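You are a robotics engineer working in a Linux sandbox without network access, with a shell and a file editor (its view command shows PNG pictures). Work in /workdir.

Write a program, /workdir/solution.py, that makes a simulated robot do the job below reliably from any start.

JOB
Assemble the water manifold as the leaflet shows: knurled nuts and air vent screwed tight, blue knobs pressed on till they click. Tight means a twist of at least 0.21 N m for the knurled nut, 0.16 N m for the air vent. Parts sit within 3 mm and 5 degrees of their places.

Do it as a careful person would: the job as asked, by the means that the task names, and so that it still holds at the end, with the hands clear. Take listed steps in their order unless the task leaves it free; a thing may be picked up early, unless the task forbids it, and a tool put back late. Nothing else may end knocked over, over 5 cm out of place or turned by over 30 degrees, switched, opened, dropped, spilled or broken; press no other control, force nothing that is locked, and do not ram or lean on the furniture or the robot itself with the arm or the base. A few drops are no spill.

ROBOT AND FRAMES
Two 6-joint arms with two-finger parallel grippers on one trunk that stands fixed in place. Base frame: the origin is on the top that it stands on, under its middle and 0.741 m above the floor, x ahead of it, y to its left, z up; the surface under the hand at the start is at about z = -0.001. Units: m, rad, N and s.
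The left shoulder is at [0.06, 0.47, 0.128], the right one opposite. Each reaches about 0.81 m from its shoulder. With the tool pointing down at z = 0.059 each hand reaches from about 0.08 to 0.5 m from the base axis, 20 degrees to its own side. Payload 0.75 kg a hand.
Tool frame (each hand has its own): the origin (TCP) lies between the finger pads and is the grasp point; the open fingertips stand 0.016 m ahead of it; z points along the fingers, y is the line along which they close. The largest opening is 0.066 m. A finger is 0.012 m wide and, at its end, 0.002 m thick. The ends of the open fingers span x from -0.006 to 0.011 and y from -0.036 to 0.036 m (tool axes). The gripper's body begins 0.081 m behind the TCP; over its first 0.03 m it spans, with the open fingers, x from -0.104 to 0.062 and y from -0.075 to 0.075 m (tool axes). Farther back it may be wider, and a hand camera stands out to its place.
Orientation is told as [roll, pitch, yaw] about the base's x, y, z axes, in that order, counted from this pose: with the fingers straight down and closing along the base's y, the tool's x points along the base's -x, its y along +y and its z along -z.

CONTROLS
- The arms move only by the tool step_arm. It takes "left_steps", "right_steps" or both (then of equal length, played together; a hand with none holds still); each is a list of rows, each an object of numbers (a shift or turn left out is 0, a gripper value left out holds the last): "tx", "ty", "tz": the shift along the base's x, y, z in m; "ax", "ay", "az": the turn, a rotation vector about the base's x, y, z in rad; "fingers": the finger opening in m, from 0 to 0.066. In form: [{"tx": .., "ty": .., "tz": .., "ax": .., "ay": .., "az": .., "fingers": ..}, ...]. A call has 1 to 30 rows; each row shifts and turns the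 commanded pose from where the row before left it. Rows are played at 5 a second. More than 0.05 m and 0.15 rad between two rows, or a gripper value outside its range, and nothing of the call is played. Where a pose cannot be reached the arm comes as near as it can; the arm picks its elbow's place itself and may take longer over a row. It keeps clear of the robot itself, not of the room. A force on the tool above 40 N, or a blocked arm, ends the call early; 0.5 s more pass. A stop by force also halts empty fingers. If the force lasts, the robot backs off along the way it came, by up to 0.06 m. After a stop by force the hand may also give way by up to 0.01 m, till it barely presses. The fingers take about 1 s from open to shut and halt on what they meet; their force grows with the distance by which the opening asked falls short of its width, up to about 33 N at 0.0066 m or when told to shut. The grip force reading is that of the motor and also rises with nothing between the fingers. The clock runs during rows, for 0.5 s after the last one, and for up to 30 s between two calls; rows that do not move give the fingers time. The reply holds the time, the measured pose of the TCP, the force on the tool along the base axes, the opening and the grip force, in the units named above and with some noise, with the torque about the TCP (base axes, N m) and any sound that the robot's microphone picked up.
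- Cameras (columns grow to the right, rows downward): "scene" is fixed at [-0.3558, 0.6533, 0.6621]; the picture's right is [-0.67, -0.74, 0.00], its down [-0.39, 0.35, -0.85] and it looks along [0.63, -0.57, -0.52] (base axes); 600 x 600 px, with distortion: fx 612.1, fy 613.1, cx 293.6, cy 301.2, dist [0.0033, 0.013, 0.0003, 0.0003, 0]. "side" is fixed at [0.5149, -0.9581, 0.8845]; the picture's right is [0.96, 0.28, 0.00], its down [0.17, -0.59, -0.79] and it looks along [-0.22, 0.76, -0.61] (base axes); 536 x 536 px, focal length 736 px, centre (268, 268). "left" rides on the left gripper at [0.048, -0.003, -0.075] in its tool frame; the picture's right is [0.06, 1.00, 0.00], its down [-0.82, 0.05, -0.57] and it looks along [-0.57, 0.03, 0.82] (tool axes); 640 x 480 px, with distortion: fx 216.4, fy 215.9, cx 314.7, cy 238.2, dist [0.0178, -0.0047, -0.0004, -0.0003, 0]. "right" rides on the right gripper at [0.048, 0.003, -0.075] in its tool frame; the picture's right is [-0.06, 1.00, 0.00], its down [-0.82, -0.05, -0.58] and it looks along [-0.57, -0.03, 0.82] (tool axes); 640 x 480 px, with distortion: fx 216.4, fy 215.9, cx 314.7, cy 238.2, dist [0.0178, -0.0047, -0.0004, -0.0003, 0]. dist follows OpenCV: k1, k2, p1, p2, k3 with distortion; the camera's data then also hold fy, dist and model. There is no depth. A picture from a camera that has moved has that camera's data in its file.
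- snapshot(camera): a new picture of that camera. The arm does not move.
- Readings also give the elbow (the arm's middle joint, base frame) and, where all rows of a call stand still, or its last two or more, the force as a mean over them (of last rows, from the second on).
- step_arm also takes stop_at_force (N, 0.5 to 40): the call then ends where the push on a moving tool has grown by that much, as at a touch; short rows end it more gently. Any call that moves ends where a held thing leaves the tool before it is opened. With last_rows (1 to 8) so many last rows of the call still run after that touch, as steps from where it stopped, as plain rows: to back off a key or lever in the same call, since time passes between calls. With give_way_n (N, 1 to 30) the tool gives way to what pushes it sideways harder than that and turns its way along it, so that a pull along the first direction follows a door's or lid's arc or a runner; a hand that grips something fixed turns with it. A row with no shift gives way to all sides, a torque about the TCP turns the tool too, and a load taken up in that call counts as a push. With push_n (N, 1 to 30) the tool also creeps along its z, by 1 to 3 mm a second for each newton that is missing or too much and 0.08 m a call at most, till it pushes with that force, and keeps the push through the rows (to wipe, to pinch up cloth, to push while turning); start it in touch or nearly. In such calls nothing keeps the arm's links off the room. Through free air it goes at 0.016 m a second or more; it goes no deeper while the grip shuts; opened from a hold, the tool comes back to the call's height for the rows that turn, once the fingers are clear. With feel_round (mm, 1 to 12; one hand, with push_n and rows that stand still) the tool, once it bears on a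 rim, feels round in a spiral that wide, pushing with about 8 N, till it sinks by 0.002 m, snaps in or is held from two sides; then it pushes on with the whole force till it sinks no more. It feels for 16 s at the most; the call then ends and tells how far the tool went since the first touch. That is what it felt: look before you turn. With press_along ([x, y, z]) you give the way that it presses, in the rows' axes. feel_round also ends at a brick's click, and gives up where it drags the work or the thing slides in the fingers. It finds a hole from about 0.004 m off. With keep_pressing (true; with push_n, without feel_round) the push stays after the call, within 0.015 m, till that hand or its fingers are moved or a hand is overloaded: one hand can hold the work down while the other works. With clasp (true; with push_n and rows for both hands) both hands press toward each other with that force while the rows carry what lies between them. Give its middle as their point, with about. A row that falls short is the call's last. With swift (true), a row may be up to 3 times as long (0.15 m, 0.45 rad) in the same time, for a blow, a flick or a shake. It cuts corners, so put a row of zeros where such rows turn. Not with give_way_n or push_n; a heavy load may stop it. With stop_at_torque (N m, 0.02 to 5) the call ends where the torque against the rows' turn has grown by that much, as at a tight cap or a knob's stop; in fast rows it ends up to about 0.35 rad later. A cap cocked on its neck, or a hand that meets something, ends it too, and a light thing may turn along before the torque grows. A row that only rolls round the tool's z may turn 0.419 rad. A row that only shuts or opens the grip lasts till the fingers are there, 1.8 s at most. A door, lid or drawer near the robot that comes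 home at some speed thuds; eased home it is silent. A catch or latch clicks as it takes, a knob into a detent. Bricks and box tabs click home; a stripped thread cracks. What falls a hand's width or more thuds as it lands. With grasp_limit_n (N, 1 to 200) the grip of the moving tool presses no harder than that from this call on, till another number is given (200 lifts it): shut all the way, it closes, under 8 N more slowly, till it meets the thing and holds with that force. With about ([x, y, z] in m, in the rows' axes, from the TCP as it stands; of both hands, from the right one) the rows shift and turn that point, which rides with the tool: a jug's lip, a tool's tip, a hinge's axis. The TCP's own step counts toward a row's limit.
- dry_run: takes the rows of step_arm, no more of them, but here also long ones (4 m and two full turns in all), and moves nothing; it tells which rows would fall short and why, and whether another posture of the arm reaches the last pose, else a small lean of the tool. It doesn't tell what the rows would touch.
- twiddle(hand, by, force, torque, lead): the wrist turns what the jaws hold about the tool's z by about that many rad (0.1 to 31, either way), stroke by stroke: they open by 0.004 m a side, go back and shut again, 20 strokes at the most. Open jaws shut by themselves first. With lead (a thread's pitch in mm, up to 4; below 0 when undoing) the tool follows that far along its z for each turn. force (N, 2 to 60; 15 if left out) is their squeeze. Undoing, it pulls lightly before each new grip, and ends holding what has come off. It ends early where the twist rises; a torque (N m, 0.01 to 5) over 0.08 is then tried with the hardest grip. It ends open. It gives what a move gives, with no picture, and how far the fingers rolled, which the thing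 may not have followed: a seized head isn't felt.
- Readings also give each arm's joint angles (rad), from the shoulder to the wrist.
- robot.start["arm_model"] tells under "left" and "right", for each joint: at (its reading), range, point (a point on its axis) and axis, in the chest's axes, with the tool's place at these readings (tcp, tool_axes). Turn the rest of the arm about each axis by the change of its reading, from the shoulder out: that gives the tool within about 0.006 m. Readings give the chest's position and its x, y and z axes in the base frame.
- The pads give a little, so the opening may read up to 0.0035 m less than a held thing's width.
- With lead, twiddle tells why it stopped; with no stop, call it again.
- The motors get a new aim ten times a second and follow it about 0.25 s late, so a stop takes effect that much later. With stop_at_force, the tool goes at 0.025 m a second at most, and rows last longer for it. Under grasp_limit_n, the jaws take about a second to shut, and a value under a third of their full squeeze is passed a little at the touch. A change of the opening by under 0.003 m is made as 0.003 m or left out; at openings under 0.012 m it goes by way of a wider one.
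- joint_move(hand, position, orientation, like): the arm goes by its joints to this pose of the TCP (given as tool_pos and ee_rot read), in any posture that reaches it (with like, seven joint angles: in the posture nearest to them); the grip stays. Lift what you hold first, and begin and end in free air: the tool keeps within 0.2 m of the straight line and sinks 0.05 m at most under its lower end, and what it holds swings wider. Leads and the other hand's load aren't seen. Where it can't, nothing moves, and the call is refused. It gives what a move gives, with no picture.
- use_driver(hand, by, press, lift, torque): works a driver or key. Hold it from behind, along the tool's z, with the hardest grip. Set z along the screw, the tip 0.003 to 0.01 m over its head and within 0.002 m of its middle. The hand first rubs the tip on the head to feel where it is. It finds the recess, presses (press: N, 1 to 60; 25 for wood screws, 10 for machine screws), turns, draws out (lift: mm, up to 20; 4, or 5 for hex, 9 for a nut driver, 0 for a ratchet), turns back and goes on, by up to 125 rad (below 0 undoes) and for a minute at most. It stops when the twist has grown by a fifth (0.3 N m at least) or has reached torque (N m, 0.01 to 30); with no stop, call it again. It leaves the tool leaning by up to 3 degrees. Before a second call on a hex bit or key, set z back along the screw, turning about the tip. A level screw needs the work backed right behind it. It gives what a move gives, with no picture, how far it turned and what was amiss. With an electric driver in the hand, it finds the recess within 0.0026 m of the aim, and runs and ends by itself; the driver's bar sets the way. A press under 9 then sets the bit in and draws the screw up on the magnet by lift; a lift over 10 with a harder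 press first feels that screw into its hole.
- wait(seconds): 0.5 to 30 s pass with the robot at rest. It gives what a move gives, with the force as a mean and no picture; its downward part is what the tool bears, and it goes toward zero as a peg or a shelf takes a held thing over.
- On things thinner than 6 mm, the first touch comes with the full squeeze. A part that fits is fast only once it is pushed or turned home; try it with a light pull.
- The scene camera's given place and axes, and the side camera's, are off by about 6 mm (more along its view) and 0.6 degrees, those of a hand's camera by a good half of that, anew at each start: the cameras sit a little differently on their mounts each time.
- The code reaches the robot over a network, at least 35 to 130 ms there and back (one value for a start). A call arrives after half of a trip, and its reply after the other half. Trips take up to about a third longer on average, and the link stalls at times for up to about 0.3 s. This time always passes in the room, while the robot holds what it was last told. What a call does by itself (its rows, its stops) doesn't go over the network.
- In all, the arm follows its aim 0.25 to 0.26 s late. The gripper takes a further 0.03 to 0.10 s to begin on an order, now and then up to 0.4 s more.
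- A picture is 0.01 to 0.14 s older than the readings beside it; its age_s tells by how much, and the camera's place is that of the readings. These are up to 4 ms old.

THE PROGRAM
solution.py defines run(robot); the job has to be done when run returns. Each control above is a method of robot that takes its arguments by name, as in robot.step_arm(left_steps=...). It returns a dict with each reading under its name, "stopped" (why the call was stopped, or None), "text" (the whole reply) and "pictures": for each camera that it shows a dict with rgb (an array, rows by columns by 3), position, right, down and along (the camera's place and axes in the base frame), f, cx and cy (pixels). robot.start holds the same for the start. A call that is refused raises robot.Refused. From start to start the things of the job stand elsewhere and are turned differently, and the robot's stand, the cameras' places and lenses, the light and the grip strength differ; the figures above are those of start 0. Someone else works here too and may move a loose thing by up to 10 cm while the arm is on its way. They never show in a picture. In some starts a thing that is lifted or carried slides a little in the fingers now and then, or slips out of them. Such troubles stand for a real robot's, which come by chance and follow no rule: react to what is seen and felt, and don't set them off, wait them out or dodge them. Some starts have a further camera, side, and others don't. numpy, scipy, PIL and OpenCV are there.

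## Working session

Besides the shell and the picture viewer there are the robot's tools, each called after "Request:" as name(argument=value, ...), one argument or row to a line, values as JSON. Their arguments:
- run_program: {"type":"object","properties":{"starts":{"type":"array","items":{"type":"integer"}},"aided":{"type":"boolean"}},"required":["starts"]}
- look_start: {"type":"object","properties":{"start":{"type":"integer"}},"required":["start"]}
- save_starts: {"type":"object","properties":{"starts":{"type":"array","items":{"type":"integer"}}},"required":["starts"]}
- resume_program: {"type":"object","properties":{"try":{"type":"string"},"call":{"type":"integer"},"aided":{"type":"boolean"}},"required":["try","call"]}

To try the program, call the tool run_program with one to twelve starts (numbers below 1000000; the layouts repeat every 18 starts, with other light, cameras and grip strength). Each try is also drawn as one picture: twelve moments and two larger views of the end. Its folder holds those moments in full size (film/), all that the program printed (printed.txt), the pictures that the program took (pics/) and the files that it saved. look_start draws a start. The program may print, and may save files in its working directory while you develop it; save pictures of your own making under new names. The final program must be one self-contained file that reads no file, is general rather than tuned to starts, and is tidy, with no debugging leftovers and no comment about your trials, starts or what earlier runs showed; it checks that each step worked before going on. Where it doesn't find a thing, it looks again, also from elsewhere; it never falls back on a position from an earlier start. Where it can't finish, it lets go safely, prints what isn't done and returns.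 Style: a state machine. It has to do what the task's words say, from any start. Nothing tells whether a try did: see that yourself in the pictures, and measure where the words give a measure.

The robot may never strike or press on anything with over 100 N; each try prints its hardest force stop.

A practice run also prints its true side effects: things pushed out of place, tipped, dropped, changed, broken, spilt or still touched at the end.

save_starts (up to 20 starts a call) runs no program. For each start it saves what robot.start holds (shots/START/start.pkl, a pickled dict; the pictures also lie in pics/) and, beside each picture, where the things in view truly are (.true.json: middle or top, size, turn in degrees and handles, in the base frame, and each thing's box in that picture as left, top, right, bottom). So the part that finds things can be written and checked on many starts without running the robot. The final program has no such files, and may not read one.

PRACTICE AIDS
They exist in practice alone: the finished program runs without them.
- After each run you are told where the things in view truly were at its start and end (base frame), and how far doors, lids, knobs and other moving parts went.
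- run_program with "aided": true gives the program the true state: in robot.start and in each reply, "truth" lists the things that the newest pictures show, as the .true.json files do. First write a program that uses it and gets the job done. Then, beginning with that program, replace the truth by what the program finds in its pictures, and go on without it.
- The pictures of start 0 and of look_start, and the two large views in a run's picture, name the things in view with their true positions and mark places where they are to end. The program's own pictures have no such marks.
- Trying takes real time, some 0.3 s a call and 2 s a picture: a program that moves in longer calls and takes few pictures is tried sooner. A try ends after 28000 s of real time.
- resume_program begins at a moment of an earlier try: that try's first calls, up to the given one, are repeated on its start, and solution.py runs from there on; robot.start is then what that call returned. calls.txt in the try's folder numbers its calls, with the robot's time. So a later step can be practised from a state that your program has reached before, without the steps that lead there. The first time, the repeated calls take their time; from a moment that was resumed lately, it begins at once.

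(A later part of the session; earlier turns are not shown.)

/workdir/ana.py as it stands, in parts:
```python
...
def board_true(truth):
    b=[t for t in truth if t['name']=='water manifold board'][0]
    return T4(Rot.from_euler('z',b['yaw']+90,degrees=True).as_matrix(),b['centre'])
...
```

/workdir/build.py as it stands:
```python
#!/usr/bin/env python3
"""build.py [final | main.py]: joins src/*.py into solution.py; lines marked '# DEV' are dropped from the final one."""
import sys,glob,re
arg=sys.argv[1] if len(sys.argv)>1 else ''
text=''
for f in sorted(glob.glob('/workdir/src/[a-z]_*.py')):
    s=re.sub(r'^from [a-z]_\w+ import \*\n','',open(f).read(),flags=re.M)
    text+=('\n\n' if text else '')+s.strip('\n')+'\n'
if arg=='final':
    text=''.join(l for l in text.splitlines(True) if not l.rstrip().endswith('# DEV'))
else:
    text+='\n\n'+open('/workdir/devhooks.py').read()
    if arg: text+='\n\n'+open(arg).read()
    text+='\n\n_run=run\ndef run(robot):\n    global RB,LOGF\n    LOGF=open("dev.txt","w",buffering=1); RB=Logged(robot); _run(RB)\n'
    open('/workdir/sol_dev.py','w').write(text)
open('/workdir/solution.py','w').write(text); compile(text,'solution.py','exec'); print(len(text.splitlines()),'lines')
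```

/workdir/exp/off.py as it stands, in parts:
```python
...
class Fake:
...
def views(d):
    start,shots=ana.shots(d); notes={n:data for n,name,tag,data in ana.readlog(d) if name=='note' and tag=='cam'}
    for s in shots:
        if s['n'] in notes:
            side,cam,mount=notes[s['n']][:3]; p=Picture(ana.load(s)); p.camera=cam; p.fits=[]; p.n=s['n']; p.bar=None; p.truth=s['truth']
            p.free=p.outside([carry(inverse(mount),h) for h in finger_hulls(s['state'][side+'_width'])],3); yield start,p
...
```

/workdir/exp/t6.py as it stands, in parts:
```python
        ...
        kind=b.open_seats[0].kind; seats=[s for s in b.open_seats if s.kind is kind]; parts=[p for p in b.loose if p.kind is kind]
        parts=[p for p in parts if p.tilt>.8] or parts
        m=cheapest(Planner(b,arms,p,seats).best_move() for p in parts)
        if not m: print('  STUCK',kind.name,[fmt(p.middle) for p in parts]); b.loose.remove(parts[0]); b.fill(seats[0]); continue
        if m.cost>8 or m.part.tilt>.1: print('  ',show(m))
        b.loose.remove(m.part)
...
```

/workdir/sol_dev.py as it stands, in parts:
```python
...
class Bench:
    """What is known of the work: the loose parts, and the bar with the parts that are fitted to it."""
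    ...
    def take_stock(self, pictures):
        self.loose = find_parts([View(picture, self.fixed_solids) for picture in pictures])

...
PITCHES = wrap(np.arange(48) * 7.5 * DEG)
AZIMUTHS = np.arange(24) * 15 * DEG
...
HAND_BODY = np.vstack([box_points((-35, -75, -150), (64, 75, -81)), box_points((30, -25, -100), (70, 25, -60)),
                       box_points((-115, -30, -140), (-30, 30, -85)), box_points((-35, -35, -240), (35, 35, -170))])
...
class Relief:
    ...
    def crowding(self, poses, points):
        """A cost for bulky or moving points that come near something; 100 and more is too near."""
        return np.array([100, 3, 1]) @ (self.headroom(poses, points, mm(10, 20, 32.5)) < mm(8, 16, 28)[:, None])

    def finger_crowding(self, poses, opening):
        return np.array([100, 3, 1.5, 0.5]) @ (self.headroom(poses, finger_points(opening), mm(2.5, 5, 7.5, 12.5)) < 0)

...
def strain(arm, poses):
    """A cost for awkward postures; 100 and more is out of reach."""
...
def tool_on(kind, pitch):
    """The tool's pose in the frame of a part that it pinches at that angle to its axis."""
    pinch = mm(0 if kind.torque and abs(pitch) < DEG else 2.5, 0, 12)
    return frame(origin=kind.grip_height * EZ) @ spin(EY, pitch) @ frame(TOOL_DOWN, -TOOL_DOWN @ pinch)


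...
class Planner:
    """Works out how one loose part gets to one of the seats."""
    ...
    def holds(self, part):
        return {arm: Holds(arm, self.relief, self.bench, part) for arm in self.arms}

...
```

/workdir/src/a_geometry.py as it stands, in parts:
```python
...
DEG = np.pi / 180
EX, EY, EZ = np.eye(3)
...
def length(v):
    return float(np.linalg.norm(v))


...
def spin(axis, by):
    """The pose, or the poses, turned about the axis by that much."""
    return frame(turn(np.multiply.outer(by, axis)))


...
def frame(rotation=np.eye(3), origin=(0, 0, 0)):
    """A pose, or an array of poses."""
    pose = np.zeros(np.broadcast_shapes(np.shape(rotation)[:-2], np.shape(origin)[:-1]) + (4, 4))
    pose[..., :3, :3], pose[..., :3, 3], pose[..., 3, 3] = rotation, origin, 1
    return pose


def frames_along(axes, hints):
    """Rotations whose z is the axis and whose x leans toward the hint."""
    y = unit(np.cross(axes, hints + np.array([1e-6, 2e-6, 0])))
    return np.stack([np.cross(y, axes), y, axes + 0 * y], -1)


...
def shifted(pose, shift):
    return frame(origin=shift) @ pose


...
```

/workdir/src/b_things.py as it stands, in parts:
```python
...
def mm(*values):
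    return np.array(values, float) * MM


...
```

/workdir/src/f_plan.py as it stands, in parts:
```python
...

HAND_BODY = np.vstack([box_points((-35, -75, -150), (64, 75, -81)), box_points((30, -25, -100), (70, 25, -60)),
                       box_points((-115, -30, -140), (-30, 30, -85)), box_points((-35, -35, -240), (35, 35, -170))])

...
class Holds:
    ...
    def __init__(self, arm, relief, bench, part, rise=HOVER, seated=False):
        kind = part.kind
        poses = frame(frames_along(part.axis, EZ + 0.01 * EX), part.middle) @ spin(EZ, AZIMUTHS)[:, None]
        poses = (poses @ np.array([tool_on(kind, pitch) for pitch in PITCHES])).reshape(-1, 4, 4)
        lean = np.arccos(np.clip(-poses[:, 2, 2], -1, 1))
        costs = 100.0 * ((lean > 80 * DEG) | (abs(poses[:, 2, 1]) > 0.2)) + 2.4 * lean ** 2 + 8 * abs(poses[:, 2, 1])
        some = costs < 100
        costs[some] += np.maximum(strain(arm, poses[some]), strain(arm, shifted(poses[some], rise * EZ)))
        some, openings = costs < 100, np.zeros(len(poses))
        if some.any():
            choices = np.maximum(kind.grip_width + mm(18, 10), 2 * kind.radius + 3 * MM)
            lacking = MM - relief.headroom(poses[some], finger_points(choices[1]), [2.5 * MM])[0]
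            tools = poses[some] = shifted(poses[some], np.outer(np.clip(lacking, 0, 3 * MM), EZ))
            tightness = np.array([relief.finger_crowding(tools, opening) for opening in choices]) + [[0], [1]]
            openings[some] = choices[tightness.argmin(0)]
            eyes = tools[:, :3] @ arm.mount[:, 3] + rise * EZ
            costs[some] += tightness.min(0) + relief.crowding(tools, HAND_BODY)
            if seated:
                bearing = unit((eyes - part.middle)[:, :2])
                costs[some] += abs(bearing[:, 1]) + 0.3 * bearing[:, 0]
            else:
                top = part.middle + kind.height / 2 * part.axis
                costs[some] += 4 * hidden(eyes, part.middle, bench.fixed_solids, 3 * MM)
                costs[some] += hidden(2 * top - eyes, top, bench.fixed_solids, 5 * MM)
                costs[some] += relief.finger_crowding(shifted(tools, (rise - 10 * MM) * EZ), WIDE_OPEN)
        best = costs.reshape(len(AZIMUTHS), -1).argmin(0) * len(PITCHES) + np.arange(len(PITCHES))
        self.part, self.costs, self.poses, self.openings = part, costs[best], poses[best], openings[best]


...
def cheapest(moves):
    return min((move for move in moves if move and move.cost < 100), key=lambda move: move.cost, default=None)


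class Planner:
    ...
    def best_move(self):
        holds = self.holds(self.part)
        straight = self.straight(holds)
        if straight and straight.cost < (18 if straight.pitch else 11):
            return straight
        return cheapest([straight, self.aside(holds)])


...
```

View /workdir/v/a.png

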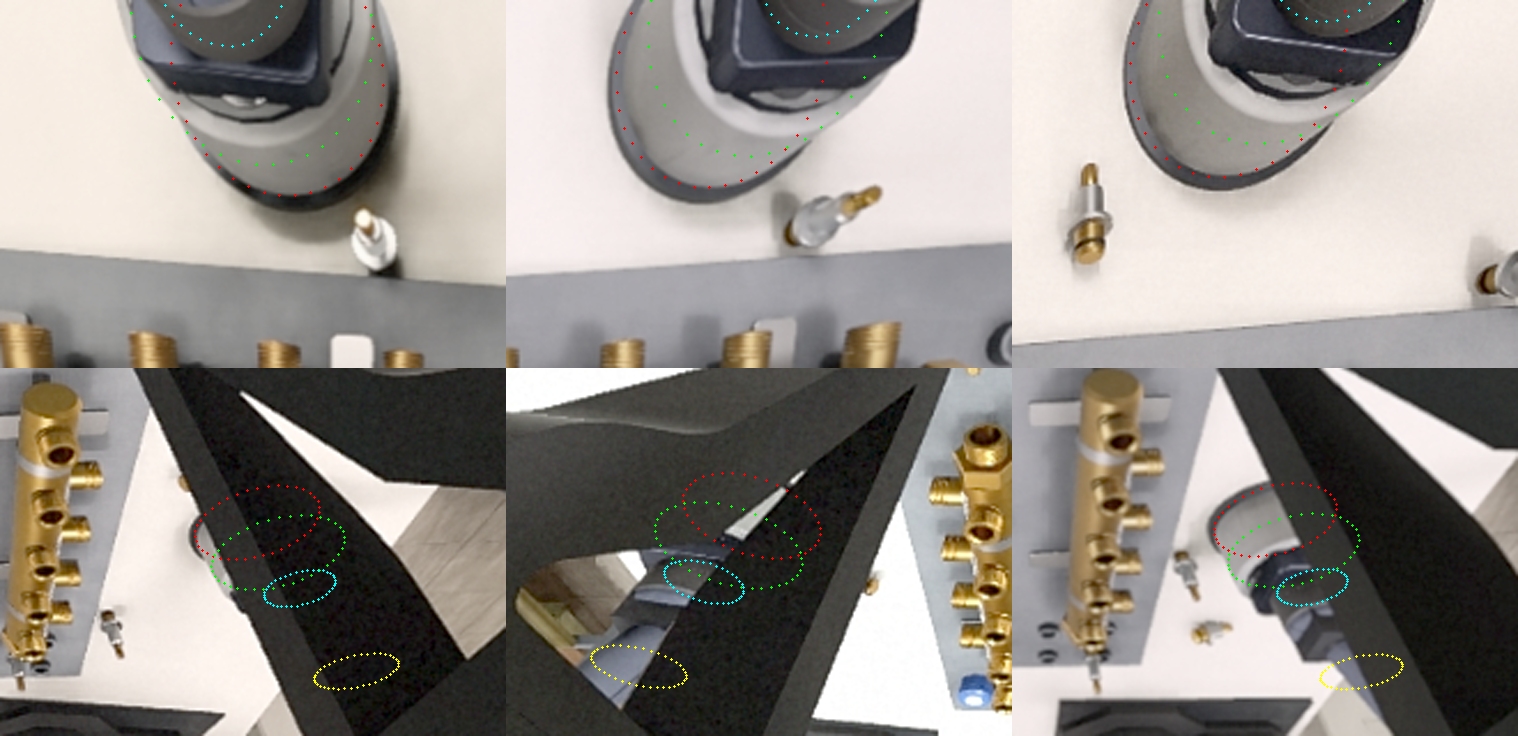

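View /workdir/v/b.png

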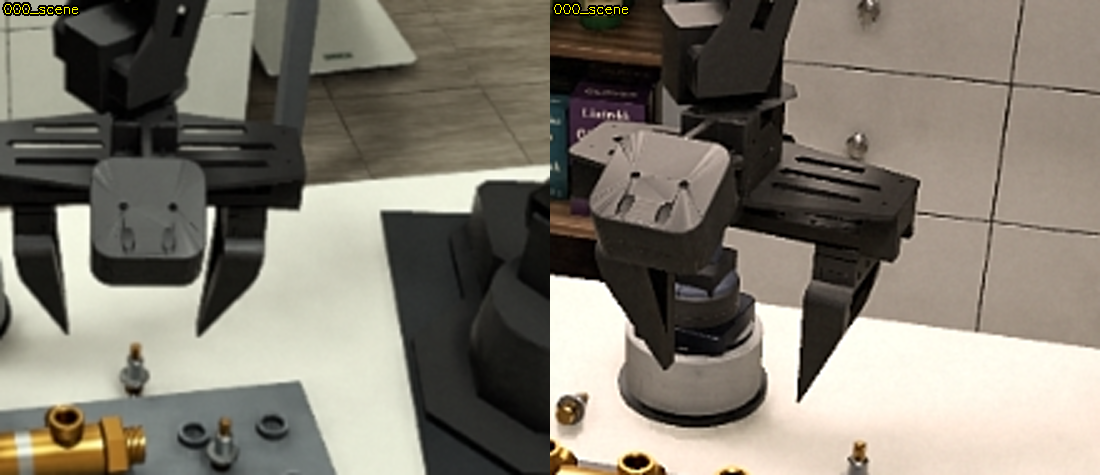

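```bash
cd /workdir/exp && cat > t8.py <<'E'
from off import *
sol_dev.QUIET=True
for d,c in (('../runs/016_start29',mm(-163,82,15)),('../runs/016_start20',mm(-210,-42,1))):
    f=Fake(d); arms=list(f.arms.values()); b=Bench(); b.take_stock([p for _,p in views(d)])
    for a in arms: a.first_board=ana.board_true(f.start['truth'])
    p=min(b.loose,key=lambda p:length(p.middle-c)); P=Planner(b,arms,p,b.seats[:4]); print(p.axis)
    for a,h in P.holds(p).items():
        print(a.side,[(round(PITCHES[k]/DEG),round(h.costs[k])) for k in np.argsort(h.costs)[:8]])
    a=arms[d[-1]=='0']
    for az in (AZIMUTHS[::2] if p.tilt<.5 else [0,np.pi]):
        row=[]
        for pitch in ((-45,-30,30,45) if p.tilt<.5 else np.array([105,120,127.5,135,142.5,150])*np.cos(az)):
            T=(frame(frames_along(p.axis,EZ+.01*EX),p.middle)@spin(EZ,az)@tool_on(p.kind,pitch*DEG))[None]
            row.append('%d: s%d/%d b%d f%d h%d'%(pitch,strain(a,T)[0],strain(a,shifted(T,.06*EZ))[0],P.relief.crowding(T,HAND_BODY)[0],P.relief.finger_crowding(T,.025)[0],P.relief.finger_crowding(shifted(T,.05*EZ),.066)[0]))
        print(round(az/DEG),row)
E
OMP_NUM_THREADS=1 python3 t8.py
```

```text
[0. 0. 1.]
left [(22, 5), (30, 6), (0, 100), (7, 100), (-8, 100), (15, 100), (-15, 100), (-22, 100)]
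right [(22, 6), (0, 100), (7, 100), (-8, 100), (-15, 100), (15, 100), (-22, 100), (30, 101)]
0 ['-45: s100/100 b104 f105 h105', '-30: s100/100 b104 f105 h105', '30: s1/1 b104 f0 h0', '45: s1/1 b104 f105 h0']
30 ['-45: s100/100 b104 f105 h0', '-30: s100/100 b104 f105 h0', '30: s1/1 b104 f0 h0', '45: s1/1 b104 f105 h0']
60 ['-45: s100/100 b104 f105 h105', '-30: s100/100 b104 f105 h0', '30: s1/1 b4 f0 h0', '45: s1/1 b104 f5 h0']
90 ['-45: s100/100 b104 f105 h105', '-30: s100/100 b104 f105 h105', '30: s100/100 b104 f2 h0', '45: s100/100 b104 f0 h0']
120 ['-45: s1/100 b104 f105 h105', '-30: s1/1 b104 f105 h105', '30: s1/1 b104 f105 h105', '45: s1/1 b104 f105 h105']
150 ['-45: s1/1 b104 f105 h105', '-30: s1/1 b104 f2 h0', '30: s1/1 b104 f105 h105', '45: s1/1 b104 f105 h105']
180 ['-45: s1/1 b104 f5 h0', '-30: s1/1 b104 f0 h0', '30: s100/100 b104 f105 h105', '45: s100/100 b104 f105 h105']
210 ['-45: s1/1 b104 f105 h0', '-30: s1/1 b104 f0 h0', '30: s100/100 b104 f105 h0', '45: s100/100 b104 f105 h2']
240 ['-45: s1/1 b104 f105 h0', '-30: s1/0 b104 f0 h0', '30: s100/100 b104 f105 h105', '45: s100/100 b104 f105 h105']
270 ['-45: s100/100 b4 f0 h5', '-30: s100/0 b104 f0 h0', '30: s100/100 b104 f105 h105', '45: s100/100 b104 f105 h105']
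300 ['-45: s1/1 b4 f5 h105', '-30: s1/0 b104 f105 h105', '30: s1/1 b104 f105 h105', '45: s1/100 b104 f105 h105']
330 ['-45: s1/1 b104 f105 h105', '-30: s1/1 b104 f105 h105', '30: s1/1 b104 f5 h0', '45: s1/1 b104 f2 h0']
[-0.9702  0.0144 -0.2419]
left [(105, 100), (-105, 100), (-97, 100), (97, 100), (-112, 100), (-90, 100), (90, 100), (82, 100)]
right [(105, 102), (-105, 102), (97, 102), (-97, 102), (113, 102), (-112, 102), (90, 102), (-90, 102)]
0 ['105: s0/0 b104 f105 h105', '120: s0/1 b104 f105 h5', '127: s1/1 b104 f0 h5', '135: s1/1 b104 f0 h5', '142: s1/1 b104 f0 h5', '150: s1/1 b104 f0 h5']
180 ['-105: s0/0 b104 f105 h5', '-120: s1/1 b104 f0 h2', '-127: s1/1 b104 f0 h2', '-135: s1/1 b104 f0 h2', '-142: s1/1 b104 f0 h2', '-150: s1/1 b104 f0 h2']
```

```bash
cd /workdir && sed -i 's/(abs(poses\[:, 2, 1\]) > 0.2))/(abs(poses[:, 2, 1]) > 0.27))/; s/box_points((-35, -75, -150), (64, 75, -81))/box_points((-35, -75, -130), (64, 75, -81))/; s/(35, 35, -170)/(35, 35, -150)/' src/f_plan.py && python3 - <<'E'
p='/workdir/exp/t6.py'; s=open(p).read()
s=s.replace("""        parts=[p for p in parts if p.tilt>.8] or parts
        m=cheapest(Planner(b,arms,p,seats).best_move() for p in parts)
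""","""        M=[Planner(b,arms,p,seats).best_move() for p in parts]
        m=cheapest(m for m in M if m and m.pitch) or cheapest(M)
""").replace("if m.cost>8 or m.part.tilt>.1","if m.cost>10 or m.pitch or m.part.tilt>.1")
open(p,'w').write(s)
E
python3 build.py exp/s1.py; cd exp; OMP_NUM_THREADS=1 timeout 550 python3 t6.py ../runs/016_start* | head -80
```

```text
1364 lines
../runs/016_start18 13 0.606
   l insert [83.6 196.6 23.0] t0 -> ASIDE [75.0 -82.5 23.0] cost 5.7 pitch -29 lean 29/29 open 29
   r r vent [-165.7 -202.6 11.3] t106 -> seat -136 cost 7.6 pitch -75 lean 32/75 open 47
  steps 14 t 4
../runs/016_start20 13 0.606
   l insert [-210.3 -42.5 1.1] t104 -> ASIDE [67.5 155.0 9.1] cost 25.5 pitch -120 lean 21/16 open 29
   l insert [67.5 155.0 9.1] t104 -> seat -80 cost 9.4 pitch -67 lean 36/67 open 29
   l ed nut [154.3 124.4 6.8] t23 -> ASIDE [27.5 170.0 8.0] cost 7.3 pitch 37 lean 14/37 open 48
   l e knob [158.1 36.1 7.5] t16 -> ASIDE [90.0 130.0 9.5] cost 6.0 pitch 29 lean 14/29 open 53
   l e knob [19.9 91.0 9.5] t0 -> ASIDE [67.5 -82.5 9.5] cost 5.2 pitch -22 lean 22/22 open 53
  steps 17 t 8
../runs/016_start21 13 0.606
   l insert [-214.6 250.8 1.1] t104 -> seat 100 cost 8.7 pitch -67 lean 36/67 open 29
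   l insert [-150.5 162.5 23.0] t0 -> ASIDE [47.5 67.5 23.0] cost 4.1 pitch -7 lean 7/7 open 29
   l ed nut [153.9 258.1 6.9] t30 -> ASIDE [52.5 170.0 8.0] cost 10.4 pitch 37 lean 6/37 open 48
   r r vent [125.7 -232.2 14.7] t90 -> seat -136 cost 6.4 pitch -67 lean 22/67 open 47
   r e knob [-154.2 -257.1 8.7] t23 -> seat -80 cost 2.3 pitch 0 lean 23/0 open 53
   r e knob [19.5 2.6 9.5] t0 -> ASIDE [72.5 80.0 9.5] cost 5.4 pitch -22 lean 22/22 open 53
  steps 16 t 5
../runs/016_start23 13 0.606
   l ed nut [165.6 6.2 3.7] t16 -> ASIDE [50.0 127.5 8.0] cost 11.3 pitch 37 lean 21/37 open 48
   r e knob [-80.3 -206.1 9.5] t0 -> ASIDE [-210.0 -107.5 1.5] cost 5.2 pitch -22 lean 22/22 open 53
   l e knob [19.6 -39.3 9.5] t0 -> ASIDE [45.0 40.0 9.5] cost 7.3 pitch -14 lean 14/14 open 53
  steps 16 t 6
../runs/016_start24 13 0.606
   l insert [-202.2 253.1 1.1] t103 -> seat 100 cost 7.9 pitch -75 lean 29/75 open 29
   l insert [140.5 91.3 23.0] t0 -> ASIDE [45.0 -22.5 23.0] cost 4.8 pitch -14 lean 14/14 open 29
   l ed nut [160.5 238.1 5.0] t23 -> ASIDE [7.5 12.5 8.0] cost 15.0 pitch 37 lean 14/37 open 48
   r r vent [-243.6 -126.5 6.7] t89 -> seat -136 cost 8.1 pitch 59 lean 33/59 open 47
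   r e knob [-101.6 -217.1 9.5] t0 -> ASIDE [7.5 12.5 9.5] cost 9.2 pitch -22 lean 22/22 open 53
   l e knob [7.5 12.5 9.5] t0 -> ASIDE [27.5 172.5 9.5] cost 5.3 pitch -14 lean 14/14 open 53
  steps 17 t 7
../runs/016_start28 13 0.606
   l insert [-206.0 133.5 1.1] t104 -> seat 100 cost 7.2 pitch -75 lean 29/75 open 29
   r ed nut [149.7 -134.7 8.0] t0 -> ASIDE [87.5 -20.0 8.0] cost 4.7 pitch -22 lean 22/22 open 48
   r r vent [-141.4 -251.8 15.3] t85 -> seat -136 cost 8.0 pitch -67 lean 18/67 open 47
   l e knob [-157.3 -120.7 7.6] t23 -> ASIDE [-210.0 62.5 1.5] cost 8.1 pitch 15 lean 8/15 open 53
   r e knob [-70.6 -197.6 9.5] t0 -> ASIDE [-210.0 -157.5 1.5] cost 6.5 pitch -22 lean 22/22 open 53
   l e knob [-210.0 -157.5 1.5] t0 -> ASIDE [-210.0 62.5 1.5] cost 6.0 pitch -14 lean 14/14 open 53
  steps 17 t 7
../runs/016_start29 13 0.606
   l insert [-217.2 213.3 1.1] t104 -> seat 100 cost 8.4 pitch -75 lean 29/75 open 29
  STUCK valve insert ['[-162.8 82.5 15.0]']
   r ed nut [152.6 -68.7 7.4] t31 -> ASIDE [50.0 -87.5 8.0] cost 8.7 pitch 29 lean 1/29 open 48
   l ed nut [156.6 247.1 5.5] t23 -> ASIDE [50.0 77.5 8.0] cost 9.1 pitch 29 lean 7/29 open 48
   r r vent [191.8 -209.9 7.9] t94 -> ASIDE [52.5 -90.0 14.7] cost 10.4 pitch -90 lean 15/0 open 47
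   r r vent [52.5 -90.0 14.7] t89 -> seat -136 cost 6.0 pitch 59 lean 30/59 open 47
   l e knob [24.8 16.8 9.5] t0 -> ASIDE [57.5 80.0 9.5] cost 5.5 pitch -22 lean 22/22 open 53
  steps 17 t 8
../runs/016_start30 13 0.606
   l insert [-205.9 225.8 1.1] t104 -> seat 100 cost 8.0 pitch -75 lean 29/75 open 29
   r e knob [-60.0 -193.0 9.5] t0 -> ASIDE [92.5 -82.5 9.5] cost 5.4 pitch -22 lean 22/22 open 53
   r e knob [-163.0 -161.8 6.1] t15 -> ASIDE [87.5 -70.0 9.5] cost 5.7 pitch 0 lean 15/0 open 53
  steps 15 t 6
../runs/016_start31 13 0.606
   l insert [-204.2 240.1 1.1] t104 -> seat 100 cost 7.6 pitch -75 lean 29/75 open 29
   r r vent [118.8 -251.2 14.7] t89 -> seat -136 cost 6.5 pitch -67 lean 22/67 open 47
  steps 13 t 5
../runs/016_start32 13 0.606
   l insert [-214.3 199.4 1.1] t104 -> seat 100 cost 9.1 pitch -67 lean 36/67 open 29
   l insert [59.4 202.9 23.0] t0 -> ASIDE [5.0 -37.5 23.0] cost 5.7 pitch -22 lean 22/22 open 29
   r r vent [97.0 -222.8 14.7] t89 -> seat -136 cost 5.9 pitch 52 lean 37/52 open 47
  steps 14 t 5
```

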